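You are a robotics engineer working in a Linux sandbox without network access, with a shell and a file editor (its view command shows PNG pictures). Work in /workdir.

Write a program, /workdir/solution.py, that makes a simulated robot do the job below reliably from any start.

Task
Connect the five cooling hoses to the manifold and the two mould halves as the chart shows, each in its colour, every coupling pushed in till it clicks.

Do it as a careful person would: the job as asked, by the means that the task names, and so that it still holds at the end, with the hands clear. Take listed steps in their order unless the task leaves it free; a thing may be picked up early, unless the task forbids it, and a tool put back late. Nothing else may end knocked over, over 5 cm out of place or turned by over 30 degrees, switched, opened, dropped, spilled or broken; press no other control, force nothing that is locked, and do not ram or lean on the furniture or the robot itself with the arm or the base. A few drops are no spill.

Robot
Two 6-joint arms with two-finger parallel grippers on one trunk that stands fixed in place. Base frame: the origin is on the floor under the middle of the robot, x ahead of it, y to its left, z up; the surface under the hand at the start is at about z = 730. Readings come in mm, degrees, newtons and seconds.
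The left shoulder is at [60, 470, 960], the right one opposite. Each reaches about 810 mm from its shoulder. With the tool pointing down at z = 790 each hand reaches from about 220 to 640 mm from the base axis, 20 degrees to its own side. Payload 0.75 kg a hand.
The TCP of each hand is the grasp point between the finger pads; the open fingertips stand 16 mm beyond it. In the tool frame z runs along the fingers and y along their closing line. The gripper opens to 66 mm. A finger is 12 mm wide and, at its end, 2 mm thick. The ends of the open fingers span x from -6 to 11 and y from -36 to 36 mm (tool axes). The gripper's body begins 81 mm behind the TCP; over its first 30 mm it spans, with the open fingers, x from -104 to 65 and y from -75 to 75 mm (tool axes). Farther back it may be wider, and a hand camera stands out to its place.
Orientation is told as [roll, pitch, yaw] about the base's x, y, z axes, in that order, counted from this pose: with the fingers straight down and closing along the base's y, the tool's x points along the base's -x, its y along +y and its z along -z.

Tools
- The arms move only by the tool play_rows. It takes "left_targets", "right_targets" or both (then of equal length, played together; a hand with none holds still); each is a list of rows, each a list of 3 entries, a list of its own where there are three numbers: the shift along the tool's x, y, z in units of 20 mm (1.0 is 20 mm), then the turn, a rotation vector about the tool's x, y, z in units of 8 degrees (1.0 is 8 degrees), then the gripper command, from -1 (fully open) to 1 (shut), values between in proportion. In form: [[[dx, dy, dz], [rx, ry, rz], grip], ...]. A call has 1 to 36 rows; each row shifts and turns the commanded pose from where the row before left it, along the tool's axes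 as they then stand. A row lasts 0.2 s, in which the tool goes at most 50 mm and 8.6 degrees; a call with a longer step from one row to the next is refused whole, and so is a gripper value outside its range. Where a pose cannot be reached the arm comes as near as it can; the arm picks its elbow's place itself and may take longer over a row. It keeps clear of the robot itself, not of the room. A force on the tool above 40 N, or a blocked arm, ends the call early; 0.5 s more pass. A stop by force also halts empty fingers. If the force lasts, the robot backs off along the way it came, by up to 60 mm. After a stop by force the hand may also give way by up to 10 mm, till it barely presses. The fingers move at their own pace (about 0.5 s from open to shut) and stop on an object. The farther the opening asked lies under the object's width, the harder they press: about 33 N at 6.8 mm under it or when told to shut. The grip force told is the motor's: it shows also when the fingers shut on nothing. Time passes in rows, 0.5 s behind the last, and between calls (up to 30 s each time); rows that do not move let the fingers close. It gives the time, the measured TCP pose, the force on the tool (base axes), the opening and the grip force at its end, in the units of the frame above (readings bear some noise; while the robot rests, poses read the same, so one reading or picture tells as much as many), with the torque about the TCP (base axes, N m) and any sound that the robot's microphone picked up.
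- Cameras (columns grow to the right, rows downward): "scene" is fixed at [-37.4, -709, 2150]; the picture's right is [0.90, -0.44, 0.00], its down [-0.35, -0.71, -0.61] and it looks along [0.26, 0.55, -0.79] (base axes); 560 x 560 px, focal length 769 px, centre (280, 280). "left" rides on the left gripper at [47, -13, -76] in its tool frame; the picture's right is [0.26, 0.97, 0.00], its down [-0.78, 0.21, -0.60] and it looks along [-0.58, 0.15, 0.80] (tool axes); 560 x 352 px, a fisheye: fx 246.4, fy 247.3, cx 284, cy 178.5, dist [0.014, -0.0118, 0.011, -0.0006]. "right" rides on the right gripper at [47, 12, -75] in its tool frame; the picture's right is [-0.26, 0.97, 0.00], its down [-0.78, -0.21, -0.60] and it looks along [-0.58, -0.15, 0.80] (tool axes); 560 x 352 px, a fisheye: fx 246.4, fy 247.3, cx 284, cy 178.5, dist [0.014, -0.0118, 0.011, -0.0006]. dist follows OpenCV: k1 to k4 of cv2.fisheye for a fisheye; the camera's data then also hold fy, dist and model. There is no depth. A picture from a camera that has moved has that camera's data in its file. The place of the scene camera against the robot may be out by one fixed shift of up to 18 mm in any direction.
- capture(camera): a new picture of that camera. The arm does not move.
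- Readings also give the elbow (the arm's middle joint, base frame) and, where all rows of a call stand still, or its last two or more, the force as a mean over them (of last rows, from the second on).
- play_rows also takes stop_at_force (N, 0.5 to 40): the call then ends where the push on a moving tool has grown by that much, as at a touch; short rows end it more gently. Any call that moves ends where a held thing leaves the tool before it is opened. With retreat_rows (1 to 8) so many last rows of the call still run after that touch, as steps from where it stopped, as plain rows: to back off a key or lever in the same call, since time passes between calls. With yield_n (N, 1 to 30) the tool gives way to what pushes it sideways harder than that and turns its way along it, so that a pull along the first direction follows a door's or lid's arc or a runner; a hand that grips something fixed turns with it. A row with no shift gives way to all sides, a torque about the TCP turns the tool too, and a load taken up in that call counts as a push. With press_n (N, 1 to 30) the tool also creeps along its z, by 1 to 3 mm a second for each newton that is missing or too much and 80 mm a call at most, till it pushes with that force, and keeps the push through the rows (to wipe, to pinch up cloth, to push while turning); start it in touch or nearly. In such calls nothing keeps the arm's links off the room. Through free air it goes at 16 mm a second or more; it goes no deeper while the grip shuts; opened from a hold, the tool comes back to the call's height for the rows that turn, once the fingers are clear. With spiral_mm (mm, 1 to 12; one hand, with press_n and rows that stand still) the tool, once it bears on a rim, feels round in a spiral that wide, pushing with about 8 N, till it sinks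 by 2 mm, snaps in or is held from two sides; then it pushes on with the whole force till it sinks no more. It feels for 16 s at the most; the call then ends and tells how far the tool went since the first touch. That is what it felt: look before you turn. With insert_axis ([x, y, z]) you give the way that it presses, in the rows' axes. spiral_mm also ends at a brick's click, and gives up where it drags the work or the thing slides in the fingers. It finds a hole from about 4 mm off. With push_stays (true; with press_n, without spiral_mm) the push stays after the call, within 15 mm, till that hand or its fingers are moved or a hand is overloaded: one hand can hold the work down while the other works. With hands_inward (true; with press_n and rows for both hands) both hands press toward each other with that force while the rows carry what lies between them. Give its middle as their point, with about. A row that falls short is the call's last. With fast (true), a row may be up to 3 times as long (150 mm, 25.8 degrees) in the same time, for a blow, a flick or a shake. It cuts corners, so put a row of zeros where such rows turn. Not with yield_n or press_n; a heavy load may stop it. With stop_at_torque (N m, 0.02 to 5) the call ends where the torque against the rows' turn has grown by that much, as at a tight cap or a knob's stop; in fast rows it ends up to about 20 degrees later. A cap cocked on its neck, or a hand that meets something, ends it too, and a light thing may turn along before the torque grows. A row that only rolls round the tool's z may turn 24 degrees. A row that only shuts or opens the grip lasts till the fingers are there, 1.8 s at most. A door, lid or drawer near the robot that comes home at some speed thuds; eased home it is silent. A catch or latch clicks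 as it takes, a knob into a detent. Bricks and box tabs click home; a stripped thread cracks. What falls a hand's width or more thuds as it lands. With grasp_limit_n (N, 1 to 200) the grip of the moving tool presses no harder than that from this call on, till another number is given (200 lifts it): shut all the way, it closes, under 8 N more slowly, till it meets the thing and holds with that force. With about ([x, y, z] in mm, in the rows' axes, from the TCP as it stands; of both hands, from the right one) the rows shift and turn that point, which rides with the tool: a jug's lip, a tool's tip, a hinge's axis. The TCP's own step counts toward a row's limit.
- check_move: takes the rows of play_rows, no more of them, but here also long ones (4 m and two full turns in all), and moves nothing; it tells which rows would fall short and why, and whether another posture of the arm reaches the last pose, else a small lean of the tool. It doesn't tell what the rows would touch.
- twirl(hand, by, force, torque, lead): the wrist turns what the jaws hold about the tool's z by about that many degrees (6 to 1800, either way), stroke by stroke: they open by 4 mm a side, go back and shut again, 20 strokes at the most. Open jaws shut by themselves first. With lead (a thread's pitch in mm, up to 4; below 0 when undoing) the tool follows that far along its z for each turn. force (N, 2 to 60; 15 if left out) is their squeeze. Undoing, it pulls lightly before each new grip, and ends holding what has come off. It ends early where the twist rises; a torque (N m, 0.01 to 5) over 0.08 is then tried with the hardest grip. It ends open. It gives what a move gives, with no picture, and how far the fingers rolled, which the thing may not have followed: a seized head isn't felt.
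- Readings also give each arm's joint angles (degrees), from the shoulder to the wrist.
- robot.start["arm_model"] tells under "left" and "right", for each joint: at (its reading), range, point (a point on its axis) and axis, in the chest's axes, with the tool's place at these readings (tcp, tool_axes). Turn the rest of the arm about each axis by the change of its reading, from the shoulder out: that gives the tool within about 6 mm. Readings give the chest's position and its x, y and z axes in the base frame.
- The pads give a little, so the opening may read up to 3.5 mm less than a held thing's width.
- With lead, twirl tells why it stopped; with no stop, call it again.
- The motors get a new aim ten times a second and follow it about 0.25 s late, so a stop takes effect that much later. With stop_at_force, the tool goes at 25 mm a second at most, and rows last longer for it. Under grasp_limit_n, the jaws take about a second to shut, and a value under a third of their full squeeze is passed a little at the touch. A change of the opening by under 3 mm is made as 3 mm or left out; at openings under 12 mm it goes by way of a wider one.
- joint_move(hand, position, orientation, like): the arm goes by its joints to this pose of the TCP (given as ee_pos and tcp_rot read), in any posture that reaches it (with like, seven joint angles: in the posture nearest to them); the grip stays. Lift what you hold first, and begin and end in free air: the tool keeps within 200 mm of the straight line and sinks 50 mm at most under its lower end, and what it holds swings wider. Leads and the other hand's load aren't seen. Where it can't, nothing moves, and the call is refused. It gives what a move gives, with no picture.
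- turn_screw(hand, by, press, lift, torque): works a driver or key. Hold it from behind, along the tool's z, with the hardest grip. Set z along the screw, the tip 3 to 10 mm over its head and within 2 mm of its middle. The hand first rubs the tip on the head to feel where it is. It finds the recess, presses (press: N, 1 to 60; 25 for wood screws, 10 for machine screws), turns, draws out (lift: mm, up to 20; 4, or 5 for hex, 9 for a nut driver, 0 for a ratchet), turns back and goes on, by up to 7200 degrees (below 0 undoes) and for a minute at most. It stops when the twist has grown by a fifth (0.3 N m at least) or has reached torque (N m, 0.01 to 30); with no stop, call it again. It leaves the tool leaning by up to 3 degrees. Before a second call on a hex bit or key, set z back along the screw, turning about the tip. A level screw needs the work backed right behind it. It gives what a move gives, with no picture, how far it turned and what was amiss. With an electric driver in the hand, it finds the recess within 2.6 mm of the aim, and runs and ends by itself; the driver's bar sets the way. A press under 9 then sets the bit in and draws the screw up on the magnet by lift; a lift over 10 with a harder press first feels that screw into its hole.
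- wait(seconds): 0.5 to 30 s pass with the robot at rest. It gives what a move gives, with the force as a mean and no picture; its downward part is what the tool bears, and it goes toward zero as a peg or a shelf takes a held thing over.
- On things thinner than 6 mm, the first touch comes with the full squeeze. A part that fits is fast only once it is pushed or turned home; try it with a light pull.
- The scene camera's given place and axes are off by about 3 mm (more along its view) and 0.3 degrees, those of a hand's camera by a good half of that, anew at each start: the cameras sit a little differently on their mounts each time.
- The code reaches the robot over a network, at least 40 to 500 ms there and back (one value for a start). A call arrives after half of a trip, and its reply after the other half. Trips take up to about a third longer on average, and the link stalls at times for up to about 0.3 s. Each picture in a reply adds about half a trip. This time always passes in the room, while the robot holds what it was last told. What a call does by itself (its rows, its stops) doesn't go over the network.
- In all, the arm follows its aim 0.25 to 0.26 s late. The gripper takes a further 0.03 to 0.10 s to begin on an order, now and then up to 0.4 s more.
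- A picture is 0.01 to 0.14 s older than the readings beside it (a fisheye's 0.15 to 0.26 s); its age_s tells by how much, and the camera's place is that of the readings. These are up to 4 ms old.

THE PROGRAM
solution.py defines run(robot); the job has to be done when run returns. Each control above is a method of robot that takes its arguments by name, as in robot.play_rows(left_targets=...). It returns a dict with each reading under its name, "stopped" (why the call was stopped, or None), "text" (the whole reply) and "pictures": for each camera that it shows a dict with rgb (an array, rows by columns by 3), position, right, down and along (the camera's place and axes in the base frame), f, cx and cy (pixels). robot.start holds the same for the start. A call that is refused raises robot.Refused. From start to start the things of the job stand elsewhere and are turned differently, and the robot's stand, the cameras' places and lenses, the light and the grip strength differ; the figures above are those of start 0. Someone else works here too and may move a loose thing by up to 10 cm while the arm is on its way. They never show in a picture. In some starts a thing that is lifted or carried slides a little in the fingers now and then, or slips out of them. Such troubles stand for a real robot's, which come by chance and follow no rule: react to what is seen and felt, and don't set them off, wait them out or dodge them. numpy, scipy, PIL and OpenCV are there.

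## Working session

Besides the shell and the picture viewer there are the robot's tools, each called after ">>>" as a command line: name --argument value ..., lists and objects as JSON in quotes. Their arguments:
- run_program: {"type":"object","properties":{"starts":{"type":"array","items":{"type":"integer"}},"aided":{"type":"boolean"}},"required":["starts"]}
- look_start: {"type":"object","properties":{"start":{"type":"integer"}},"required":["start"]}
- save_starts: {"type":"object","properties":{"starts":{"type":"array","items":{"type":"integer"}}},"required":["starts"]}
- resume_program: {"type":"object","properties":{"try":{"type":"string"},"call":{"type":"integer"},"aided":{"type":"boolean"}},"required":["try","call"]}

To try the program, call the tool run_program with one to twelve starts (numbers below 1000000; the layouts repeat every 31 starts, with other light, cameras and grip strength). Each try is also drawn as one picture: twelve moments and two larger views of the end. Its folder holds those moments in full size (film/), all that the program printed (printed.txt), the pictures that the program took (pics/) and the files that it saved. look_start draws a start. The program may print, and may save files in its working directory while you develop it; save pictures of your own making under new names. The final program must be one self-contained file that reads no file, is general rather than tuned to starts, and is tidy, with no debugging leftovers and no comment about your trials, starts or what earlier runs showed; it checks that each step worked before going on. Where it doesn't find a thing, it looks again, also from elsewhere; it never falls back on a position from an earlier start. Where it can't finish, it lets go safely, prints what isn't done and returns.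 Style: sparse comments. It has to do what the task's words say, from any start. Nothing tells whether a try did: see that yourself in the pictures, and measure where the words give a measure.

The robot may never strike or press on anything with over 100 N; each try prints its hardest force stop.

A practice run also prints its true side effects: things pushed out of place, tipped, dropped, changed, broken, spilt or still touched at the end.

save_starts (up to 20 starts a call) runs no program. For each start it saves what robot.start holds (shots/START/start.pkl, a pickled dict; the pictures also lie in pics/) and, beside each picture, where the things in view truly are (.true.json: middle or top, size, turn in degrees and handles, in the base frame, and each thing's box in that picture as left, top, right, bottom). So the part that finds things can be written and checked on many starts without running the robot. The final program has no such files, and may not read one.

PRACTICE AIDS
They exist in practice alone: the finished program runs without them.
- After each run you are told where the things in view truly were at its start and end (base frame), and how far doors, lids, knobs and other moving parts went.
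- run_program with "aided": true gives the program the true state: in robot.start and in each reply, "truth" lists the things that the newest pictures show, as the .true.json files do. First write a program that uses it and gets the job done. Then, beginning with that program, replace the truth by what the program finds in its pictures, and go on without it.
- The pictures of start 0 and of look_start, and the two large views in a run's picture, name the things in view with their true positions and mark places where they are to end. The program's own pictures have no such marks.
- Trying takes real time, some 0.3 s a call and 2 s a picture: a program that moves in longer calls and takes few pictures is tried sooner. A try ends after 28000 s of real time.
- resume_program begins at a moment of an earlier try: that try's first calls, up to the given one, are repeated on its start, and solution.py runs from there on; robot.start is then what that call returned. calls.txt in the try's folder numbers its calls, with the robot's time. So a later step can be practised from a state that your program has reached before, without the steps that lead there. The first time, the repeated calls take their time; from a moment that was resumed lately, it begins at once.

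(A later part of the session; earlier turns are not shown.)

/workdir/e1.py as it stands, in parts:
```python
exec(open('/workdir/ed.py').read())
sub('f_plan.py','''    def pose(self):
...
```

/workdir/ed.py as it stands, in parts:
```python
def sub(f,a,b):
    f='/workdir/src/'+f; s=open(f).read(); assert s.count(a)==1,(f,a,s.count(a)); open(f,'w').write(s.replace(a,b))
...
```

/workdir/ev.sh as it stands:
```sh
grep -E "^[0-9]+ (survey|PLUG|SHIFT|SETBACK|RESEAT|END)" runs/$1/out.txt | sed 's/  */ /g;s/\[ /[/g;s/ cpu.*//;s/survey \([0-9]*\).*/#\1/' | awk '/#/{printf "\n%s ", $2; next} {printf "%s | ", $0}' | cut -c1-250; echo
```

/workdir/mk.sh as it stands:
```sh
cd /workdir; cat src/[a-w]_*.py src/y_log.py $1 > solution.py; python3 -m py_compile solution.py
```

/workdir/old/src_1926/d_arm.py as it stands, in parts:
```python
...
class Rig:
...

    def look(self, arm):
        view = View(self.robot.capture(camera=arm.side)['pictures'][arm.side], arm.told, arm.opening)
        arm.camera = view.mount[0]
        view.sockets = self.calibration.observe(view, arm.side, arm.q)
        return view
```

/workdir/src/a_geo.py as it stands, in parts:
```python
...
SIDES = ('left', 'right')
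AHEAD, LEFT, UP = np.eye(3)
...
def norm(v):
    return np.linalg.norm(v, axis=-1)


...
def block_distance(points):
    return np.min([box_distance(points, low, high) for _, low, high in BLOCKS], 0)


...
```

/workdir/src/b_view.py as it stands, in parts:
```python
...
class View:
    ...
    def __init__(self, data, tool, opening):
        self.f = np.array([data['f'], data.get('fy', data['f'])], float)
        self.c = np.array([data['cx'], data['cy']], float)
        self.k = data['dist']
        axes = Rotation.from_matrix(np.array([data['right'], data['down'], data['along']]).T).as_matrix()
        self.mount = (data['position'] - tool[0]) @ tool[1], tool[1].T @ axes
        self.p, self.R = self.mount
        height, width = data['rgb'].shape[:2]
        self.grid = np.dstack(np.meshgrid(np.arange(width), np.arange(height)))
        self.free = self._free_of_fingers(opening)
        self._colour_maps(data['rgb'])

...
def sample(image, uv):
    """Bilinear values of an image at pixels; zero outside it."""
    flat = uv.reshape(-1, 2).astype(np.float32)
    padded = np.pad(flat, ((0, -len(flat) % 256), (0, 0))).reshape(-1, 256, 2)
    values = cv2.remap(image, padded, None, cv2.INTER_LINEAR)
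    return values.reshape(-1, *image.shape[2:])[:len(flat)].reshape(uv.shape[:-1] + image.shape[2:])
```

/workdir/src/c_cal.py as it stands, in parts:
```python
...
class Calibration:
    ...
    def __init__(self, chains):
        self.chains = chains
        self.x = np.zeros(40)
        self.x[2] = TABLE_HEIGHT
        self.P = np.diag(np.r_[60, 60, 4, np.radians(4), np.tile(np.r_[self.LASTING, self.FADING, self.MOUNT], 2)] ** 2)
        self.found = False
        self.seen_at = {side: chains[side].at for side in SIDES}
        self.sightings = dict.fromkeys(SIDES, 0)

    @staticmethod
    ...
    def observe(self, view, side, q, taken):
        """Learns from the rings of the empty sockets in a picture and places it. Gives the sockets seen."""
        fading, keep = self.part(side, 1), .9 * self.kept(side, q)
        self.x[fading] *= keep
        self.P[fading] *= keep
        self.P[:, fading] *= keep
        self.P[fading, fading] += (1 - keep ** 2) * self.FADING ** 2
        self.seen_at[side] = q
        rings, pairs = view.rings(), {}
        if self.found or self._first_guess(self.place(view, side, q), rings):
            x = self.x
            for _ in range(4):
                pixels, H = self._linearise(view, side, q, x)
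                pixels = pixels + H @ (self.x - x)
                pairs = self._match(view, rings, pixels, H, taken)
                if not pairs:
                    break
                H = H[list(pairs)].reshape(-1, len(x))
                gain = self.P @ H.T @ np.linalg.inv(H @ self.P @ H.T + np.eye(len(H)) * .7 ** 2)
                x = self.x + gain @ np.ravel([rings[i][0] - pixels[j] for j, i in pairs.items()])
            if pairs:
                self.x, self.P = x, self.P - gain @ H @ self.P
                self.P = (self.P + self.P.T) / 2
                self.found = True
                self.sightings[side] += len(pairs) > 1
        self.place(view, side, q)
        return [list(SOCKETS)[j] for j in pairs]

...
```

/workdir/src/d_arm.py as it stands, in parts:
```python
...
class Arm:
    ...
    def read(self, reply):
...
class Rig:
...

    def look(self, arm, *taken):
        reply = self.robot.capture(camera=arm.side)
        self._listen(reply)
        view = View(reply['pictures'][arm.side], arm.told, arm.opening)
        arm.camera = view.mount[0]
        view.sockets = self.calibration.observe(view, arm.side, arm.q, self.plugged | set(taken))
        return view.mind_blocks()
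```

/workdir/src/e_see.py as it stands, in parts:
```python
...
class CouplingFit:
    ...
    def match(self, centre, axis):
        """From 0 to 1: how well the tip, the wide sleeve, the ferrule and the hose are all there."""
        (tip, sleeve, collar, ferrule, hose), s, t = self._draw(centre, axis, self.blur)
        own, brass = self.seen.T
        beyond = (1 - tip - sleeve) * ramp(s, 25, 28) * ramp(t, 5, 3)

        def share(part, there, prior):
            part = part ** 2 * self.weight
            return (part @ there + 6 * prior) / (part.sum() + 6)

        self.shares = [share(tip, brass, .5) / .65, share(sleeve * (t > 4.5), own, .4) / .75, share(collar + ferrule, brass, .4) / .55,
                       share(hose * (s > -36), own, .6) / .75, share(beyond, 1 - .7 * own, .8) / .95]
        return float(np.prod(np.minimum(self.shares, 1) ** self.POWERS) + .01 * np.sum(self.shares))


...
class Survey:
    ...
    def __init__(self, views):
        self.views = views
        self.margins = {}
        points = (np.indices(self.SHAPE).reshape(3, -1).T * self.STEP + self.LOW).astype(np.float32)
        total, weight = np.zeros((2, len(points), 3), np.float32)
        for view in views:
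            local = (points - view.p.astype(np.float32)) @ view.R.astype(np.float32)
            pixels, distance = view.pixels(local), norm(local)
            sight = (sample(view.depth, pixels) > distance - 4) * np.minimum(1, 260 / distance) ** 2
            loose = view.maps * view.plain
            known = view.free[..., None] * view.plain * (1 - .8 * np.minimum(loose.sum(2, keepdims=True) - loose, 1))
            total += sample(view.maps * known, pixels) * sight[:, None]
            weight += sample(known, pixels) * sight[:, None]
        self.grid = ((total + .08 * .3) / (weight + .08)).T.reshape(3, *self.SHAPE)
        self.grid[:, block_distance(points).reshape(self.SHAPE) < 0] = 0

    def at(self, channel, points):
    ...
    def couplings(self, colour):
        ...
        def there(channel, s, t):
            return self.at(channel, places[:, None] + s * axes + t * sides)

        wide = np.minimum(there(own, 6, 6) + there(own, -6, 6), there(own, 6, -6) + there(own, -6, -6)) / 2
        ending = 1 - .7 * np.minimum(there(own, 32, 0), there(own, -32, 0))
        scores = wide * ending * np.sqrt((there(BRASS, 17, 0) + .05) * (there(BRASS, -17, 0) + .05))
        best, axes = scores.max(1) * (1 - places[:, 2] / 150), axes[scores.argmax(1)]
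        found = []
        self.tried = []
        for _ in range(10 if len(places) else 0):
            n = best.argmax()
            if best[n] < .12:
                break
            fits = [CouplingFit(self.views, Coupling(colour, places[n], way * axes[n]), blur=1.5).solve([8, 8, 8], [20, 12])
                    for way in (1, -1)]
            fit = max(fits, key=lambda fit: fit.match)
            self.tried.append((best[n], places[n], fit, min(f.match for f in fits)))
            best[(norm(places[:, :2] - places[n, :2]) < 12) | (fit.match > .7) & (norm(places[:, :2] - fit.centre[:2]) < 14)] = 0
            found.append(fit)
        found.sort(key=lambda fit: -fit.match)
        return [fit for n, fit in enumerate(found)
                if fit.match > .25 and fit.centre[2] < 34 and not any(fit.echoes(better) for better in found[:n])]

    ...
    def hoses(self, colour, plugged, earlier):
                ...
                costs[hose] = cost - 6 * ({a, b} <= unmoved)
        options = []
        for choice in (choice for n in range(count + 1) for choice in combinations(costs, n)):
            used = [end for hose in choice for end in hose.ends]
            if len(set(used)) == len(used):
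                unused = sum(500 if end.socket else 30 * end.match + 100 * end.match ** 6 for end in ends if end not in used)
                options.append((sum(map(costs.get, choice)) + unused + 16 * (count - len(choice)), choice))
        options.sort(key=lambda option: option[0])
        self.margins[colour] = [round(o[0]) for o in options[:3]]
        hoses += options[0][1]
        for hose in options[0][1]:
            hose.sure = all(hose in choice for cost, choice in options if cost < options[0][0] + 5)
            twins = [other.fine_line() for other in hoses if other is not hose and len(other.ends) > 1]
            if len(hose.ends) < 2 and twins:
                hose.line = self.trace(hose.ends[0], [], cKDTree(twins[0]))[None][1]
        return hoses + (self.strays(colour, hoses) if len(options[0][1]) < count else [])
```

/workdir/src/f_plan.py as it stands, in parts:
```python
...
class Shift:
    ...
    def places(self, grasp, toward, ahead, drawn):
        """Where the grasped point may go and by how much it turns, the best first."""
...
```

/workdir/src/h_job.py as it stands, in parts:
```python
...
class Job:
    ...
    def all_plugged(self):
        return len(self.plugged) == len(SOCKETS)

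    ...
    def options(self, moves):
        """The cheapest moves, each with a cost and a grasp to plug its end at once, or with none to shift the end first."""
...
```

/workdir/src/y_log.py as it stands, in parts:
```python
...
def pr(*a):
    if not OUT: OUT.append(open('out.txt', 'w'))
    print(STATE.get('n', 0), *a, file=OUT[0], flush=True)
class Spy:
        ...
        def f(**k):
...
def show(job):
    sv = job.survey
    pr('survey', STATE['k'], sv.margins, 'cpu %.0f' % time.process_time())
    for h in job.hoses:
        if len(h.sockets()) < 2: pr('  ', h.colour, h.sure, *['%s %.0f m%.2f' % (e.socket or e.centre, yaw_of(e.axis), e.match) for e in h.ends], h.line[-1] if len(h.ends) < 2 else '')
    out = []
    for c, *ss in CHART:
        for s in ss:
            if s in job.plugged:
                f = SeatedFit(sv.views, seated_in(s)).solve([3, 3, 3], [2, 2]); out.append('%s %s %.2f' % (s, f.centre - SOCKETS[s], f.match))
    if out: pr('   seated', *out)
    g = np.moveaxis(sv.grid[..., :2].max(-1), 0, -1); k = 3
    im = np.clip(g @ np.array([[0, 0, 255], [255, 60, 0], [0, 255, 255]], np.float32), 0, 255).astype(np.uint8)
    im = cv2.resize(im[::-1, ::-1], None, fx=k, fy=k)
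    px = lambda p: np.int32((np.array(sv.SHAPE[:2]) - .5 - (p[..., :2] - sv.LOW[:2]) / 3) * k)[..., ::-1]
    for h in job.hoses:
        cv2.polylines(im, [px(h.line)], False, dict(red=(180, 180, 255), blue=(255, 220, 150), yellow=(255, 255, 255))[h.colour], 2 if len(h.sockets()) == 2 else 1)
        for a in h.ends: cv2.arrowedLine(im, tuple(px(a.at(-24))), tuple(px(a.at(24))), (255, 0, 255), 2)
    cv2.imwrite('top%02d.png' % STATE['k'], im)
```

```bash
cd /workdir && for s in 62 63 64 66 67 68 69 73 74 75 76 77 79; do [ -f runs/036_start$s/out.txt ] && { echo "=== $s"; sh ev.sh 036_start$s; }; done
```

```text
=== 63

#1 26 PLUG yellow E left [-33.5 -460.5 11.3 -85.3 21.6 14. ] 30.0 | 
#2 85 PLUG yellow D left [-115.9 -255.7 15.2 73.8 17.1 14. ] 30.0 | 
#3 133 PLUG blue A left [-177.8 -121.2 8.6 92.6 21.5 0. ] 25.0 | 
#4 178 PLUG blue 1 left [-189.7 -352.2 9.6 -86.7 21.2 0. ] 30.0 | 
#5 221 PLUG red B left [-165.2 49.8 8.8 91.1 21. 0. ] 30.0 | 
#6 265 PLUG red 3 left [-167.9 -388.6 8. -75.2 21.5 0. ] 30.0 | 
#7 311 PLUG red F right [-115.5 -500. 10.7 -88.1 19.9 14. ] 30.0 | 
#8 368 SHIFT red 4 left False [-183. -226.7 7.7 86. 20. 0. ] 22.0 by [-189.5 -320.3 108. 86. ] 96 to [-105. -175. 30. 71.] | 
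#9 404 PLUG red 4 left [-104.1 -122.4 19.7 75.1 4.6 0. ] 30.0 | 
#10 450 PLUG blue C left [-225.8 -405. 9.1 -90.7 20.7 0. ] 30.0 | 
#11 497 PLUG blue 2 left [-236.5 -32.7 7.9 93.3 19.3 0. ] 30.0 | 539 RESEAT C [-13.8 -365.5 45.9] 0.7 | 557 RESEAT F [-14.1 -498.9 46.1] 0.9 | 585 END True ['1', '2', '3', '4', 'A', 'B', 'C', 'D', 'E', 'F'] | 

=== 64

#1 28 PLUG yellow E right [-111.7 -500.2 13.3 -103.5 24.6 14. ] 30.0 | 
#2 85 PLUG yellow D left [-132.3 -266.3 14.5 61. 15.6 14. ] 30.0 | 
#3 131 PLUG red B left [-90.4 45. 9.5 81.7 20.3 0. ] 30.0 | 
#4 174 SHIFT red 3 left False [-155.1 -180.3 7.1 -101.5 12. 0. ] 17.0 by [-137.9 -95.6 175. -101.5] 175 to [-135. -100. 30. -86.5] | 
#5 210 PLUG red 3 left [-139.9 -330.8 11.9 -64.3 22.1 -20. ] 30.0 | 
#6 255 PLUG blue C left [-171.7 -472.2 9.9 -87.8 20.7 0. ] 30.0 | 
#7 300 PLUG blue 2 left [-201. -26.9 10.8 81. 20.1 14. ] 30.0 | 
#8 344 PLUG red F right [-94.6 -506.9 11.8 -68.9 23.6 7. ] 30.0 | 347 SETBACK it is not where it was | 
#9 370 PLUG blue 1 left [-227.3 -325. 11.8 -102.3 19.5 -14. ] 25.0 | 
#10 414 PLUG blue A left [-141.9 158.6 9.9 55.3 18.7 0. ] 30.0 | 
#11 459 PLUG red F right [-94.8 -506.6 12.3 -68.7 23.3 14. ] 30.0 | 
#12 505 SHIFT red 4 left False [-202.1 -193.8 7.2 85.5 -0. 13. ] 22.0 by [-194. -248.6 85. 85.5] 85 to [-90. -130. 30. 55.5] | 
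#13 541 PLUG red 4 left [-109.8 -121.9 20.2 75.6 7.3 0. ] 30.0 | 585 RESEAT 1 [-14. -146.7 45.9] 0.9 | 603 RESEAT F [-12.8 -498.7 46. ] 0.8 | 628 END True ['1', '2', '3', '4', 'A', 'B', 'C', 'D', 'E', 'F'] | 

=== 66

#1 26 PLUG yellow E left [-60.5 -384.6 10. -92.6 19.2 7. ] 21.0 | 
#2 93 PLUG yellow D left [-154.1 -259.5 13.7 86.9 20. 14. ] 30.0 | 
#3 155 SHIFT red F right True [-74.6 -478.6 11.6 92.7 20.1 -13. ] 30.0 by [-85.4 -498.1 85. 92.7] 85 to [-135. -505. 30. 92.7] | 
#4 190 PLUG red F right [-129.4 -503.5 10.5 -86.8 21.5 7. ] 30.0 | 
#5 237 PLUG red 4 left [-140.7 -141.3 12.6 74.6 21.7 20. ] 30.0 | 
#6 283 PLUG red B left [-160.5 8.9 8.1 87.7 20.9 0. ] 30.0 | 
#7 330 PLUG red 3 left [-165.3 -406.1 11.4 -82.4 20.6 -14. ] 25.0 | 
#8 375 SHIFT blue 2 left False [-170. -259.2 7.7 93.9 20. 0. ] 17.0 by [-163.7 -352.8 153. 93.9] 153 to [-120. -310. 30. 93.9] | 
#9 413 PLUG blue 2 left [-124.8 -158.1 10.6 94.5 7.8 0. ] 30.0 | 
#10 463 PLUG blue C left [-207.4 -525.6 10.1 -82.9 20.7 0. ] 30.0 | 
#11 508 PLUG blue A left [-224.2 65.4 7.6 90.9 21.2 0. ] 30.0 | 
#12 554 PLUG blue 1 left [-210.3 -342.8 9.7 -87.5 19.9 7. ] 30.0 | 597 END True ['1', '2', '3', '4', 'A', 'B', 'C', 'D', 'E', 'F'] | 

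=== 73

#1 28 PLUG yellow E left [-18.1 -342.3 15.7 -73.2 20.9 20. ] 21.0 | 
#2 76 PLUG yellow D left [-128.7 -257.8 14.7 74.3 22. 14. ] 30.0 | 
#3 121 PLUG blue A left [-194.1 -51.9 10.8 92.2 21.4 0. ] 21.0 | 
#4 166 PLUG blue 1 left [-216.3 -349.5 9.5 -91.1 15.4 -20. ] 30.0 | 
#5 223 PLUG red B left [-42.3 -37.6 10.9 80.5 21.2 -7. ] 30.0 | 
#6 267 SHIFT red 3 left False [-149.4 -361.2 6.4 -76.9 4.2 0. ] 22.0 by [-162.5 -304.7 85. -76.9] 85 to [-165. -325. 30. -91.9] | 
#7 303 PLUG red 3 left [-155.8 -366.2 8.6 -72.2 22.1 7. ] 30.0 | 
#8 348 SHIFT red F left False [-99.2 -367. 6.1 -64.9 1.3 0. ] 22.0 by [-131.5 -298. 138. -64.9] 138 to [-165. -385. 30. -79.9] | 
#9 385 PLUG red F right [-141.2 -500.5 8.7 -82.2 24.8 7. ] 30.0 | 
#10 432 PLUG red 4 left [-203.6 -152.2 12.5 85.5 22.1 14. ] 21.0 | 
#11 477 PLUG blue C left [-229.8 -430.4 9.9 -93.5 20.6 -20. ] 30.0 | 
#12 522 PLUG blue 2 left [-224.6 -32.9 12.3 87.9 20.7 20. ] 30.0 | 564 RESEAT F [-13. -500.1 46. ] 1.0 | 592 END True ['1', '2', '3', '4', 'A', 'B', 'C', 'D', 'E', 'F'] | 

=== 74

#1 26 PLUG yellow E left [-60.7 -356.1 12.8 -89.6 21.8 7. ] 30.0 | 
#2 73 PLUG yellow D left [-116.9 -244.7 13.6 81.1 16.3 7. ] 25.0 | 85 SETBACK the fingers came down on something | 
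#3 102 SHIFT yellow D right False [-128.8 -384.3 27. 104.5 12. 0. ] 22.0 by [-107.1 -468. 144.5 104.5] 85 to [-120. -370. 30. 74.5] | 
#4 138 PLUG yellow D right [-96.1 -286.6 10.1 65.8 26.7 0. ] 30.0 | 
#5 187 PLUG blue A left [-191. -77.6 10.8 94.9 21.5 0. ] 25.0 | 
#6 232 PLUG blue 1 left [-216.2 -341.5 12.7 -95.4 20.4 -20. ] 21.0 | 
#7 278 PLUG red F right [-71.1 -607.9 11.2 -80.1 18.4 0. ] 30.0 | 
#8 335 SHIFT red 4 left False [-175.6 -191.2 6. 76. 0. 0. ] 22.0 by [-188.6 -243.6 85. 76. ] 85 to [-180. -235. 30. 91.] | 
#9 371 PLUG red 4 left [-184.4 -182.3 11.5 69.8 22.6 7. ] 30.0 | 
#10 414 PLUG red 3 left [-148.6 -361.1 9.9 -99.3 20.1 -7. ] 30.0 | 
#11 458 PLUG red B left [-121.5 72.4 10.5 65.6 20.1 0. ] 30.0 | 
#12 503 PLUG blue C left [-234.4 -420.5 9.7 -93.7 20.5 0. ] 30.0 | 
#13 548 PLUG blue 2 left [-241.9 -43.7 11.1 93.5 19.9 7. ] 30.0 | 592 RESEAT E [-13.4 -458.2 46.1] 0.8 | 608 RESEAT F [-13.4 -501.2 46. ] 0.8 | 636 END True ['1', '2', '3', '4', 'A', 'B', 'C', 'D', 'E', 'F'] | 

=== 75

#1 28 PLUG yellow E left [-78.3 -330.1 12.8 -85.6 18.4 7. ] 30.0 | 
#2 74 PLUG yellow D left [-160.1 -258. 14.1 87.3 21.1 14. ] 30.0 | 
#3 120 PLUG red B left [-43. 46.8 12. 81.3 18.3 -7. ] 30.0 | 
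#4 164 PLUG red 3 left [-24.3 -381.3 12.4 -49.7 27.5 7. ] 21.0 | 
#5 221 PLUG red F right [-74.5 -584.6 10.8 -100.3 20.4 0. ] 30.0 | 
#6 265 PLUG red 4 left [-61.4 -162.5 10.2 50. 22.3 0. ] 30.0 | 
#7 309 PLUG blue 2 left [-173.5 -90.8 11. 88.1 21.3 0. ] 30.0 | 
#8 354 PLUG blue C left [-181.2 -537.9 11.5 -81.6 20.7 0. ] 30.0 | 
#9 398 PLUG blue A left [-218.5 -56.4 13.9 88.2 20.7 20. ] 30.0 | 
#10 452 PLUG blue 1 left [-211.7 -346. 12. -92.2 19.8 -14. ] 21.0 | 492 RESEAT F [-14.3 -499.7 46.1] 1.3 | 517 END True ['1', '2', '3', '4', 'A', 'B', 'C', 'D', 'E', 'F'] | 

=== 76

#1 26 PLUG yellow E left [-269.1 -333.1 11.5 -158.4 22.7 0. ] 30.0 | 
#2 97 PLUG yellow D left [-101.3 -244. 12.8 71.2 15.8 7. ] 30.0 | 136 SETBACK the coupling did not click | 141 RESEAT D [-12. -412. 46.] inf | 
#3 163 PLUG yellow D right [-72.8 -296.7 9.4 41.3 24. 0. ] 30.0 | 
#4 209 PLUG red F right [-12.5 -596.9 12.3 -70.5 21.2 14. ] 30.0 | 
#5 255 PLUG red 4 left [-120.8 -150.8 13.8 64.2 19.8 20. ] 30.0 | 
#6 312 PLUG red B left [-101. 23.6 9.3 74.6 19.3 0. ] 30.0 | 
#7 368 PLUG red 3 left [-165.6 -406. 10.2 -78.3 22.2 -7. ] 21.0 | 
#8 412 PLUG blue 2 left [-181. -86.6 14. 93.1 18.5 -14. ] 30.0 | 
#9 456 PLUG blue C right [-224.2 -520.3 9.4 -87.8 21.1 0. ] 30.0 | 
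#10 516 PLUG blue A left [-137.9 87.5 10. 80.5 20.4 0. ] 30.0 | 
#11 561 PLUG blue 1 left [-227.5 -344.8 8.7 -94.7 20.1 0. ] 30.0 | 603 RESEAT 4 [-13.9 -277.8 46. ] 1.1 | 628 END True ['1', '2', '3', '4', 'A', 'B', 'C', 'D', 'E', 'F'] | 

=== 77

#1 28 PLUG red B left [-63. 2.5 10.8 89.8 21.1 -14. ] 30.0 | 
#2 72 PLUG red 3 left [-78.5 -408.6 9.6 -66.5 19.2 0. ] 30.0 | 
#3 119 SHIFT red F left False [-19.7 -185.7 88.7 -47. 9.5 0. ] 22.0 by [-179. -207.7 153. -79.9] 153 to [-180. -325. 30. -92.] | 
#4 154 PLUG yellow E left [-131.5 -357.2 14.8 -93.4 24.4 -14. ] 30.0 | 
#5 201 PLUG yellow D right [-149.1 -254. 14. 92. 33.9 0. ] 30.0 | 
#6 248 PLUG blue 2 left [-167.4 -140. 9.5 96. 20. 0. ] 25.0 | 
#7 293 PLUG blue C right [-138.4 -548.5 11.6 -73.9 20. 0. ] 30.0 | 
#8 337 PLUG red F right [-180.7 -467.5 11.4 -83.7 22.7 0. ] 30.0 | 
#9 385 SHIFT red 4 left False [-197.1 -206.7 6. 79.8 0. 0. ] 13.0 by [-210.3 -279.5 93. 79.8] 93 to [-150. -190. 30. 79.8] | 
#10 423 PLUG red 4 left [-145.2 -138. 11.9 80.1 9.5 0. ] 30.0 | 
#11 474 PLUG blue A left [-196.1 65.4 9.6 86.5 20.6 0. ] 30.0 | 
#12 520 PLUG blue 1 left [-224.4 -338.2 9.5 -90.3 20.7 0. ] 30.0 | 563 RESEAT C [-13.5 -367.6 45.9] 0.7 | 581 RESEAT F [-13.6 -500. 46.1] 0.8 | 606 END True ['1', '2', '3', '4', 'A', 'B', 'C', 'D', 'E', 'F'] | 
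```

```bash
cd /workdir && cat sh.sh; sh sh.sh 036_start76 97 163 | cut -c1-230; echo; sh sh.sh 036_start74 73 90 | cut -c1-200
```

```text
# sh.sh run from to
awk -v a=$2 -v b=$3 '$1>=a && $1<=b' runs/$1/out.txt | grep -vE "^[0-9]+ +(option|red|blue|yellow|seated|survey)" | sed 's/; the commanded.*//;s/  */ /g;s/\[ /[/g' | cut -c1-190
97 PLUG yellow D left [-101.3 -244. 12.8 71.2 15.8 7. ] 30.0 cpu 37
100 hover [-102.4 -240.9 9.4] [-2.4 -0.9 -2.5] 69 -2 m 1.07 TRUE [1.1 3.4 1.4] tilt 84
102 hover [-102.6 -240.2 8.4] [-0.2 0.7 -1.1] 70 -3 m 1.06 TRUE [1.3 2.6 2.1] tilt 84
107 down 5.0 [0.4 -0.6 4.2 -0.1 -0. -0.2] [1.7 -2.7 5.2]
108 down 2.0 [0.6 -0.8 4.2 0. 0.2 -0.1] [-6.7 5.4 7.1]
110 shut 14.3 [0.3 -0.5 4.6 0.1 0.3 0.1] [-4.7 3.6 8. ]
111 carry 0 [-0.9 4.9 -8.5] [-1. 0.5 -4.1] 14.2
112 carry 1 [0.1 -0.8 1.8] [6.6 -8.1 -2.5] 14.2
113 carry 2 [-0.7 0. -1.1] [4.1 -7.1 -2.9] 14.3
114 carry 3 [0.7 0.3 3.8] [-6.2 5.6 1.6] 14.2
116 held [-5.8 3.6 18.3] from [-2.8 -0. 20.6] ang [0.3 14.8] 20 m 0.98 [] now [-49.2 -4.2 -14.1] TRUE [-0.4 7.2 2.8] tilt 71
118 rings [] [-24.5 0.9 -5.6]
120 rings ['D'] [-28.2 -3.7 -3.8]
123 near [-2.8 0.4 -0. ]
124 touch [0.3 -0.4 -0.3] [-7. 7.8 2.2]
125 push 6 [4.1 0.6 1.4] [-11.8 8.3 2.4]
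126 push 10 [5.6 0.5 1.9] [-18. 10.6 5.8]
127 push 13 [6.5 -0. 1.6] [-16.4 7.3 3.5]
128 push 14 [7.7 -0.5 -1.1] [-17.5 6.4 3.8]
129 push 17 [8.4 -0. -1.1] [-17.5 4.5 2.2]
130 push 20 [9.9 0.1 -0.9] [-17. 0.8 1.9]
131 push 23 [16.2 1.9 2.3] [-19.2 2.2 3.4]
136 ferrule 0.0 [0.4 0.5 0.3 -0. 0.4 0.3]
136 SETBACK the coupling did not click
141 seats D [33.4 26. -0. ] 0.15 E [-10.3 -2.7 0.1] 1.06
141 RESEAT D [-12. -412. 46.] inf cpu 39
144 reseat D [19. 31.1 0.3] 0.1985085916506156 TRUE [-32.4 -70.2 0.2] tilt 90
149 ferrule 0.0 [-0. -0.7 -0.5 0.2 0. -0.3]
163 PLUG yellow D right [-72.8 -296.7 9.4 41.3 24. 0. ] 30.0 cpu 55

73 PLUG yellow D left [-116.9 -244.7 13.6 81.1 16.3 7. ] 25.0 cpu 41
76 hover [-116.9 -246. 8.1] [0. -1.5 -4.9] 75 -4 m 1.07 TRUE [6.9 -2.1 2.9] tilt 78
78 hover [-117.6 -245.3 7.3] [-0.7 0.6 -0.7] 75 -6 m 1.06 TRUE [7.5 -2.7 3.7] tilt 78
83 down 5.0 [1.2 -4.2 8.5 -0.1 -0.4 -0.3] [0.4 -0.5 7.3]
84 down 2.0 [0.7 -3.7 7.8 -0.2 -0.4 -0.2] [0.8 -3.6 8.7]
85 SETBACK the fingers came down on something
90 seats E [-12.6 -4.1 -0. ] 1.05
```

```bash
cd /workdir && for s in 63 64 73 74 75 76 77; do echo "== $s"; awk '/seats/{p=1} p' runs/036_start$s/out.txt | tail -42 | grep -E "seats|RESEAT|reseat|ferrule|push|\*\*" | cut -c1-200 | tail -28; done
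```

```text
== 63
533 seats 1 [-13.6   0.4   0. ] 1.05 A [-13.    0.9  -0.1] 1.05 B [-12.9  -0.1  -0.1] 1.05
536 seats 1 [-13.6  -0.2  -0.1] 1.05 2 [-13.   -0.3  -0.1] 1.05 3 [-13.6  -0.    0. ] 1.06 4 [-13.4  -0.1   0. ] 1.06
539 seats C [-13.8   2.5  -0.1] 1.05 D [-13.1   2.9   0. ] 1.06 E [-13.    0.6   0.1] 1.05 F [-14.1   1.1   0.1] 1.05
539 RESEAT C [ -13.8 -365.5   45.9] 0.7 cpu 128
542 reseat C [-13.8   0.3  -0.1] 1.0564778045908947 TRUE [ 0.5  1.6 -2.9] tilt 92
549 ferrule 5.5 [ 0.6 -0.7  0.3 -0.2  0.3 -0. ]
550 push 12 [-3.1  0.9 -0.1] [-14.6   5.2   0.2]
551 push 17 [-2.1  0.5  0.2] [-21.2   6.5  -0.2]
552 push 21 [-1.   0.1 -0.3] [-20.5   2.2  -0.1]
553 push 25 [-0.8  0.5 -0.8] [-30.3   9.1   0.4]
554 push 28 [-0.8  0.3 -1.2] [-27.4   3.4  -0.3]
557 RESEAT F [ -14.1 -498.9   46.1] 0.9 cpu 129
560 reseat F [-13.9   0.8   0. ] 1.0587306048179161 TRUE [ 0.1  1.1 -2. ] tilt 90
567 ferrule 5.5 [ 0.1 -0.6 -0.7 -0.5 -0.2  0. ]
568 push 12 [-3.5 -0.9 -0.5] [-14.3  -4.6  -0.8]
569 push 17 [-2.3  0.2 -0.5] [-19.3  -5.5   0. ]
570 push 21 [-1.8  0.5 -0.8] [-19.   -2.6  -0.6]
571 push 25 [-0.4  0.2 -0.2] [-25.8  -5.8  -1.8]
572 push 28 [ 0.1  0.3 -1.1] [-32.4  -7.1  -1.3]
578 seats 1 [-13.7   0.7  -0. ] 1.05 A [-13.1   1.1  -0.1] 1.05 B [-12.9   0.   -0. ] 1.05
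581 seats 1 [-13.8   0.2  -0.1] 1.05 2 [-13.2   0.   -0.1] 1.05 3 [-13.8   0.1   0. ] 1.06 4 [-13.6   0.2   0. ] 1.06
584 seats C [-13.3   2.2  -0.1] 1.05 D [-13.   3.  -0.] 1.06 E [-13.2   0.5   0.1] 1.05 F [-13.4   0.7   0.1] 1.05
== 64
570 push 6 [6.  0.  0.7] [-9.6  4.2  0.4]
571 push 10 [ 7.9 -0.1  0.8] [-16.8   5.6   2.2]
572 push 14 [ 9.1  0.2 -0.5] [-22.6   8.    4.1]
573    ** None snap
573 push 17 [13.2  0.2 -0.4] [-19.3   4.6   0.5]
579 seats 1 [-13.6   0.1  -0. ] 1.05 A [-12.4   0.8  -0.1] 1.05 B [-12.9   0.2  -0. ] 1.05
582 seats 1 [-14.   -0.7  -0.1] 1.05 2 [-13.1  -0.2  -0.1] 1.05 3 [-13.4   0.3   0. ] 1.06 4 [-13.1   0.7  -0. ] 1.06
585 seats C [-12.3   2.4  -0.1] 1.05 D [-11.6   2.1  -0. ] 1.05 E [-11.9   0.5   0.1] 1.05 F [-12.8   1.3   0. ] 1.05
585 RESEAT 1 [ -14.  -146.7   45.9] 0.9 cpu 171
588 reseat 1 [-14.1  -0.5  -0.1] 0.5832530307993025 TRUE [ 1.1 -0.4 -1.7] tilt 92
595 ferrule 5.5 [-0.5 -0.5  0.6 -0.3 -0.1 -0.1]
596 push 12 [-2.7 -0.8  1.3] [-14.7   3.    1.8]
597 push 17 [-0.6  0.3 -0. ] [-22.9   3.4   2.3]
598 push 21 [ 0.5  0.3 -0.5] [-22.9   0.1   4.7]
599 push 25 [ 0.9  0.3 -1.4] [-29.    0.4   6.8]
600 push 28 [ 0.7  0.1 -0.8] [-31.    4.    5.5]
603 RESEAT F [ -12.8 -498.7   46. ] 0.8 cpu 171
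606 reseat F [-13.    1.4  -0. ] 1.0588102124957879 TRUE [-1.7 -0.3 -0.8] tilt 91
610 ferrule 5.5 [ 1.2  1.1 -0.3 -0.2  0.1  0.3]
611 push 12 [-3.1 -1.1 -1.2] [-12.3  -1.7   0.5]
612 push 17 [-2.8 -1.  -1.5] [-23.3  -8.6   0.1]
613 push 21 [-2.7 -0.8 -1.5] [-24.8  -6.3  -1.3]
614 push 25 [-2.5 -0.4 -1.2] [-25.5  -1.3  -1.7]
615 push 28 [-2.5 -0.7 -1.6] [-28.3  -4.7  -2.5]
621 seats 1 [-13.1   0.6  -0. ] 1.05 A [-12.3   1.1  -0.1] 1.05 B [-12.8   0.5  -0. ] 1.05
624 seats 1 [-13.5  -0.3  -0.1] 1.05 2 [-13.1  -0.3  -0.1] 1.05 3 [-13.3   0.1   0. ] 1.06 4 [-13.1   0.5  -0. ] 1.06
627 seats C [-13.    1.9  -0.1] 1.05 D [-12.1   1.9  -0. ] 1.05 E [-12.6   0.5   0. ] 1.05 F [-13.2   1.5   0. ] 1.05
== 73
558 seats 1 [-13.2  -0.9   0. ] 1.05 A [-12.8  -0.7  -0.1] 1.05 B [-12.9  -1.2  -0. ] 1.05
561 seats 1 [-13.   -0.7  -0.1] 1.05 2 [-13.2  -0.3  -0. ] 1.05 3 [-13.7  -0.7   0. ] 1.06 4 [-13.8  -0.5   0. ] 1.06
564 seats C [-12.    0.5  -0.1] 1.05 D [-11.6   1.   -0. ] 1.05 E [-12.   -0.7   0. ] 1.05 F [-13.   -0.1   0. ] 1.05
564 RESEAT F [ -13.  -500.1   46. ] 1.0 cpu 138
567 reseat F [-14.2   0.9  -0. ] 1.0588878773772483 TRUE [ 5.2 -2.4  0.8] tilt 91
574 ferrule 5.5 [-1.2  0.5 -1.2 -0.  -0.3  0.2]
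575 push 12 [-5.  -1.6 -1.1] [-14.2  -5.8  -1.3]
576 push 17 [-3.7 -0.8 -0.3] [-20.   -6.7   0.6]
577 push 21 [-2.5 -0.4 -1.2] [-24.   -6.1   1.1]
578 push 25 [-2.2  0.6 -1.3] [-24.5  -2.9   0.2]
579 push 28 [-2.  -0.3 -1. ] [-29.   -7.5  -3. ]
585 seats 1 [-13.   -0.9   0. ] 1.05 A [-12.7  -0.6  -0.1] 1.05 B [-12.7  -1.   -0. ] 1.05
588 seats 1 [-13.1  -0.7  -0.1] 1.05 2 [-13.3  -0.2  -0. ] 1.05 3 [-13.8  -0.7   0. ] 1.06 4 [-13.8  -0.5   0. ] 1.06
591 seats C [-12.6   1.   -0.1] 1.05 D [-12.2   1.2   0. ] 1.05 E [-12.7  -0.6   0. ] 1.05 F [-13.8  -0.1   0. ] 1.05
== 74
576 push 6 [2.9 0.2 0.4] [-12.4   5.5   1.8]
577 push 10 [6.8 0.5 1.7] [-14.4   3.    0.5]
578 push 14 [ 8.6  0.3 -0.6] [-18.4   4.1   1.5]
579 push 17 [ 9.7  0.5 -0.6] [-24.3   6.    3.2]
580    ** None snap
580 push 20 [13.4  0.1 -0.5] [-17.6   1.6  -2.1]
586 seats 1 [-13.8   0.4  -0. ] 1.05 A [-13.5   1.2  -0.1] 1.05 B [-13.6   0.4  -0. ] 1.06
589 seats 1 [-13.3   0.5  -0.1] 1.05 2 [-13.1   0.8  -0. ] 1.05 3 [-13.3  -0.4   0. ] 1.06 4 [-13.7   1.6   0. ] 1.06
592 seats C [-12.6  -0.3  -0.1] 1.05 D [-12.2  -0.7  -0. ] 1.05 E [-13.4  -2.2   0.1] 1.05 F [-13.4  -1.2   0. ] 1.05
592 RESEAT E [ -13.4 -458.2   46.1] 0.8 cpu 168
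595 reseat E [-14.2  -1.    0.1] 1.0603964543213016 TRUE [ 7.4 -1.6 -1.1] tilt 91
600 ferrule 5.5 [-0.6  0.2 -1.5  0.2  0.1  0.3]
601 push 12 [-3.4 -0.6  1.1] [-10.4   0.2  -2.3]
602 push 17 [-1.8 -0.3  0. ] [-18.7  -4.9  -1.5]
603 push 21 [-0.9  0.2 -0.9] [-19.7  -1.9  -0.5]
604 push 25 [-0.5  0.4 -1.8] [-26.5  -5.1  -1. ]
605 push 28 [-0.5  0.2 -1.7] [-23.    1.   -3.2]
608 RESEAT F [ -13.4 -501.2   46. ] 0.8 cpu 168
611 reseat F [-13.7  -0.7   0. ] 1.0580847420641215 TRUE [ 7.6  0.1 -1. ] tilt 90
618 ferrule 5.5 [-1.1 -0.1 -1.3  0.  -0.3  0.1]
619 push 12 [-4.7 -1.8 -1. ] [-12.   -3.7  -1.8]
620 push 17 [-3.4 -1.5 -1.1] [-21.3  -6.5  -0.6]
621 push 21 [-2.8 -1.2 -0.9] [-23.2  -5.   -1. ]
622 push 25 [-2.  -1.6 -0.3] [-31.2  -9.6  -2.2]
623 push 28 [-1.2 -1.4 -2.6] [-34.4  -9.2  -0.8]
629 seats 1 [-13.9   0.4  -0. ] 1.05 A [-13.6   1.2  -0.1] 1.05 B [-13.6   0.4  -0. ] 1.06
632 seats 1 [-13.2   0.2  -0.1] 1.05 2 [-13.    0.5  -0. ] 1.06 3 [-13.1  -0.6   0. ] 1.06 4 [-13.6   1.2   0. ] 1.06
635 seats C [-12.4   0.6  -0.1] 1.05 D [-11.7  -0.   -0. ] 1.05 E [-12.1  -1.4   0. ] 1.05 F [-13.4  -1.1   0.1] 1.05
== 75
486 seats 1 [-13.8   0.3   0. ] 1.05 A [-13.3   0.9  -0.1] 1.05 B [-13.7  -0.6  -0. ] 1.05
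489 seats 1 [-13.5   0.3  -0.1] 1.05 2 [-14.    0.6  -0.1] 1.05 3 [-14.5  -0.1   0. ] 1.06 4 [-14.1   0.9  -0. ] 1.06
492 seats C [-13.    1.5  -0. ] 1.05 D [-12.5   1.6  -0. ] 1.05 E [-13.1  -0.    0.1] 1.05 F [-14.3   0.3   0.1] 1.05
492 RESEAT F [ -14.3 -499.7   46.1] 1.3 cpu 118
495 reseat F [-13.7   0.6   0. ] 1.0586676501106178 TRUE [ 4.7 -1.7  1.4] tilt 91
499 ferrule 5.4 [ 0.5  0.1 -0.  -0.4 -0.3 -0.3]
500 push 12 [-3.3 -1.2 -1.5] [-12.4   0.5   2.5]
501 push 17 [-3.4 -1.5 -0.9] [-24.1  -9.1   2. ]
502 push 21 [-3.2 -1.  -1.9] [-25.3  -3.9   5. ]
503 push 25 [-3.4 -1.4 -1.3] [-29.2  -9.9   2.4]
504 push 28 [-3.3 -1.7 -1. ] [-29.7  -6.3   3.2]
510 seats 1 [-13.6   0.3  -0. ] 1.05 A [-13.1   1.   -0.1] 1.05 B [-13.7  -0.5  -0. ] 1.05
513 seats 1 [-13.3   0.4  -0.1] 1.05 2 [-13.8   0.4  -0.1] 1.05 3 [-14.3  -0.2   0.1] 1.06 4 [-13.9   0.6   0. ] 1.06
516 seats C [-12.9   1.5  -0.1] 1.05 D [-12.3   1.6  -0. ] 1.05 E [-13.  -0.   0.] 1.05 F [-14.2   0.5   0.1] 1.05
== 76
545 push 14 [11.6 -0.1 -0.4] [-24.    2.4   4.4]
546    ** None snap
546 push 17 [16.1 -0.  -0.2] [-24.1   2.1   2.3]
588 push 6 [ 5.3 -0.2 -0.5] [-9.6  2.1  1.1]
589 push 10 [ 9.3 -0.6 -0.2] [-18.1   4.4   3.2]
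590 push 14 [11.2 -0.1 -0.5] [-18.9   2.1   2.4]
591    ** None snap
591 push 17 [15.2 -0.1 -0.5] [-21.9   4.5  -1.3]
597 seats 1 [-13.4  -0.8   0. ] 1.05 A [-12.6  -0.3  -0.1] 1.05 B [-12.7  -0.7  -0. ] 1.05
600 seats 1 [-12.7  -0.1  -0.1] 1.05 2 [-12.9  -0.7  -0. ] 1.05 3 [-13.3  -1.4   0. ] 1.06 4 [-13.9   0.2   0. ] 1.06
603 seats C [-11.2   2.1  -0.1] 1.05 D [-10.7   2.3  -0. ] 1.05 E [-10.8   0.2   0. ] 1.06 F [-11.7   1.7   0. ] 1.06
603 RESEAT 4 [ -13.9 -277.8   46. ] 1.1 cpu 142
606 reseat 4 [-13.5  -0.7   0. ] 0.5952289415649209 TRUE [2.  4.6 2. ] tilt 91
610 ferrule 5.5 [ 0.9 -1.5  1.1 -0.1  0.   0.1]
611 push 12 [-2.9 -2.6 -1.1] [-7.3 -4.2 -1.2]
612 push 17 [-2.4 -1.8 -0.4] [-15.   -0.8  -1.3]
613 push 21 [-2.  -1.4 -0.4] [-21.    0.2  -1.5]
614 push 25 [-1.9 -1.6 -0.3] [-24.1   0.5  -1.7]
615 push 28 [-2. -1. -0.] [-21.7  -3.6  -3.6]
621 seats 1 [-13.1  -0.5   0. ] 1.05 A [-12.4   0.1  -0.1] 1.05 B [-12.4  -0.6  -0. ] 1.05
624 seats 1 [-12.8  -0.   -0.1] 1.05 2 [-13.   -0.5  -0.1] 1.05 3 [-13.6  -1.3   0. ] 1.06 4 [-14.    0.1   0. ] 1.06
627 seats C [-11.3   1.   -0.1] 1.05 D [-10.6   1.1  -0. ] 1.05 E [-11.1  -1.    0. ] 1.06 F [-11.8   0.3   0.1] 1.06
== 77
557 seats 1 [-12.8  -1.    0. ] 1.05 A [-13.2  -0.1  -0. ] 1.05 B [-13.2  -0.8  -0. ] 1.05
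560 seats 1 [-13.2  -0.6  -0.1] 1.05 2 [-13.3  -1.1  -0.1] 1.05 3 [-13.2  -1.3   0. ] 1.06 4 [-13.2  -0.5   0. ] 1.06
563 seats C [-13.5   0.4  -0.1] 1.05 D [-12.4   1.    0. ] 1.05 E [-12.8  -0.7   0. ] 1.05 F [-13.6  -0.    0.1] 1.05
563 RESEAT C [ -13.5 -367.6   45.9] 0.7 cpu 165
566 reseat C [-14.3   0.4  -0.1] 1.056889274203246 TRUE [ 1.1 -5.  -0.5] tilt 91
573 ferrule 5.5 [-0.1  1.5 -1.1  0.6 -0.6  0.1]
574 push 12 [-3.7 -0.1  0.5] [-16.5   8.3  -0.5]
575 push 17 [-2.6 -0.7 -0.5] [-22.5   9.9   0.9]
576 push 21 [-1.6 -0.8 -0.7] [-21.    3.9   0. ]
577 push 25 [-1.2 -0.3 -0.6] [-28.2  10.4   0.3]
578 push 28 [-1.2 -0.3 -1. ] [-24.5   4.6  -1. ]
581 RESEAT F [ -13.6 -500.    46.1] 0.8 cpu 166
584 reseat F [-14.6   0.1  -0. ] 1.0590292169483155 TRUE [-0.7 -4.7 -0.6] tilt 91
588 ferrule 5.5 [ 0.6  0.8 -0.6 -0.5  0.2  0. ]
589 push 12 [-3.6  0.3 -1.2] [-13.5  -4.3   0.4]
590 push 17 [-2.1  0.1 -0.3] [-20.   -5.5   0. ]
591 push 21 [-1.4  0.7 -1.3] [-24.3  -8.   -1.1]
592 push 25 [-0.9  0.5 -1.6] [-30.8  -7.9  -0.4]
593 push 28 [-0.9  0.3 -1.6] [-30.3  -7.1  -2.1]
599 seats 1 [-12.8  -0.9   0. ] 1.06 A [-13.2   0.3  -0. ] 1.05 B [-13.2  -0.5  -0. ] 1.06
602 seats 1 [-13.   -0.3  -0.1] 1.05 2 [-13.1  -0.9  -0.1] 1.05 3 [-13.1  -1.1   0. ] 1.06 4 [-12.8  -0.5  -0. ] 1.06
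605 seats C [-12.8   0.5  -0.1] 1.05 D [-11.7   1.3  -0. ] 1.06 E [-12.4  -0.6   0. ] 1.05 F [-13.3   0.6   0.1] 1.05
```

```bash
cd /workdir && cp -r src old/src_1015 && cat ed.py && python3 - <<'E'
exec(open('/workdir/ed.py').read())
sub('e_see.py', '''        self.margins = {}
        points = (np.indices(self.SHAPE).reshape(3, -1).T * self.STEP + self.LOW).astype(np.float32)
        total, weight = np.zeros((2, len(points), 3), np.float32)
        for view in views:
            local = (points - view.p.astype(np.float32)) @ view.R.astype(np.float32)
            pixels, distance = view.pixels(local), norm(local)
            sight = (sample(view.depth, pixels) > distance - 4) * np.minimum(1, 260 / distance) ** 2
            loose = view.maps * view.plain
            known = view.free[..., None] * view.plain * (1 - .8 * np.minimum(loose.sum(2, keepdims=True) - loose, 1))
            total += sample(view.maps * known, pixels) * sight[:, None]
            weight += sample(known, pixels) * sight[:, None]
        self.grid = ((total + .08 * .3) / (weight + .08)).T.reshape(3, *self.SHAPE)
        self.grid[:, block_distance(points).reshape(self.SHAPE) < 0] = 0
''', '''        first_layer = np.moveaxis(np.indices(self.SHAPE[1:]), 0, -1) @ np.diag(self.STEP)[1:] + self.LOW
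        shifts = np.outer(np.arange(self.SHAPE[0]) * self.STEP[0], AHEAD)
        total, weight = np.zeros((2, *self.SHAPE, 3), np.float32)
        for view in views:
            loose = view.maps * view.plain
            known = view.free[..., None] * view.plain * (1 - .8 * np.minimum(loose.sum(2, keepdims=True) - loose, 1))
            shown = view.maps * known
            for n, shift in enumerate(shifts):
                local = (first_layer + shift - view.p) @ view.R
                pixels, distance = view.pixels(local), norm(local)
                sight = (sample(view.depth, pixels) > distance - 4) * np.minimum(1, 260 / distance) ** 2
                total[n] += sample(shown, pixels) * sight[..., None]
                weight[n] += sample(known, pixels) * sight[..., None]
        self.grid = np.moveaxis((total + .08 * .3) / (weight + .08), -1, 0)
        self.grid[:, np.array([block_distance(first_layer + shift) < 0 for shift in shifts])] = 0
''')
sub('e_see.py', "        self.tried = []\n", "")
sub('e_see.py', "            self.tried.append((best[n], places[n], fit, min(f.match for f in fits)))\n", "")
sub('e_see.py', "        self.margins[colour] = [round(o[0]) for o in options[:3]]\n", "        pr('  margins', colour, [round(o[0]) for o in options[:3]])\n")
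sub('e_see.py', '''        self.shares = [share(tip, brass, .5) / .65, share(sleeve * (t > 4.5), own, .4) / .75, share(collar + ferrule, brass, .4) / .55,
                       share(hose * (s > -36), own, .6) / .75, share(beyond, 1 - .7 * own, .8) / .95]
        return float(np.prod(np.minimum(self.shares, 1) ** self.POWERS) + .01 * np.sum(self.shares))''',
'''        shares = [share(tip, brass, .5) / .65, share(sleeve * (t > 4.5), own, .4) / .75,
                  share(collar + ferrule, brass, .4) / .55, share(hose * (s > -36), own, .6) / .75,
                  share(beyond, 1 - .7 * own, .8) / .95]
        return float(np.prod(np.minimum(shares, 1) ** self.POWERS) + .01 * np.sum(shares))''')
sub('c_cal.py', "        self.sightings = dict.fromkeys(SIDES, 0)\n", "")
sub('c_cal.py', "                self.sightings[side] += len(pairs) > 1\n", "")
sub('y_log.py', "sv.margins, ", "")
sub('b_view.py', "np.dstack(np.meshgrid(np.arange(width), np.arange(height)))", "np.dstack(np.meshgrid(np.arange(width), np.arange(height))).astype(np.int16)")
sub('d_arm.py', "def look(self, arm, *taken):", "def look(self, arm):")
sub('d_arm.py', "self.plugged | set(taken))", "self.plugged)")
E
grep -n "look(" src/[a-w]_*.py | grep -v "def "; python3 m1.py 036_start63:1
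```

```text
def sub(f,a,b):
    f='/workdir/src/'+f; s=open(f).read(); assert s.count(a)==1,(f,a,s.count(a)); open(f,'w').write(s.replace(a,b))
def between(f,a,b,new):
    f='/workdir/src/'+f; s=open(f).read(); i=s.index(a); j=s.index(b,i) if b else len(s); open(f,'w').write(s[:i]+new+s[j:])
src/g_act.py:58:        side_views.append(rig.look(arm))
src/g_act.py:60:    grasp = sighted([*side_views, rig.look(arm)], grasp, 14)
src/g_act.py:63:        grasp = sighted([*side_views, rig.look(arm)], grasp, 8)
src/g_act.py:162:    seen = SeatedFit([rig.look(arm)], coupling).solve([4, 4, .5], [5, 1])
src/g_act.py:205:        return self.rig.look(self.arm)
src/h_job.py:25:            rig.look(left)
src/h_job.py:36:            views += [self.rig.look(arm) for arm in self.rig.arms]
src/h_job.py:104:                view = rig.look(arm)
after import 81.5390625
log 149.27734375
views      cur 70 peak 80 rss 239  t 1.1
survey     cur 83 peak 130 rss 255  t 4.3
  margins red [13, 132, 191]
  margins blue [13, 131, 158]
  margins yellow [6, 190, 190]
hoses      cur 85 peak 93 rss 255  t 12.1
  option yellow 0 E -45 snags 0.0 cover 0.0 sequel 8.1 left 9.5
  option blue 1 A -167 snags 0.0 cover 0.0 sequel 10.4 left 2.3
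  option blue 1 2 -167 snags 0.0 cover 0.0 sequel 17.1 left 2.2
  option red 0 F -111 snags 0.0 cover 0.0 sequel 19.1 right 3.4
  option red 0 B -159 snags 0.0 cover 0.0 sequel 18.8 left 1.2
  option blue 1 A -219 snags 0.0 cover 0.0 sequel 18.7 left 1.2
  option yellow 1 D -45 snags 0.0 cover 0.0 sequel 26.1 False
  option red 1 3 -159 snags 0.0 cover 0.0 sequel 23.0 left 5.9
PLUG yellow E left [ -33.5 -460.5   11.3  -85.3   21.6   14. ] 30.0 
step       cur 85 peak 85 rss 256  t 10.2
maxrss 292.328125
```

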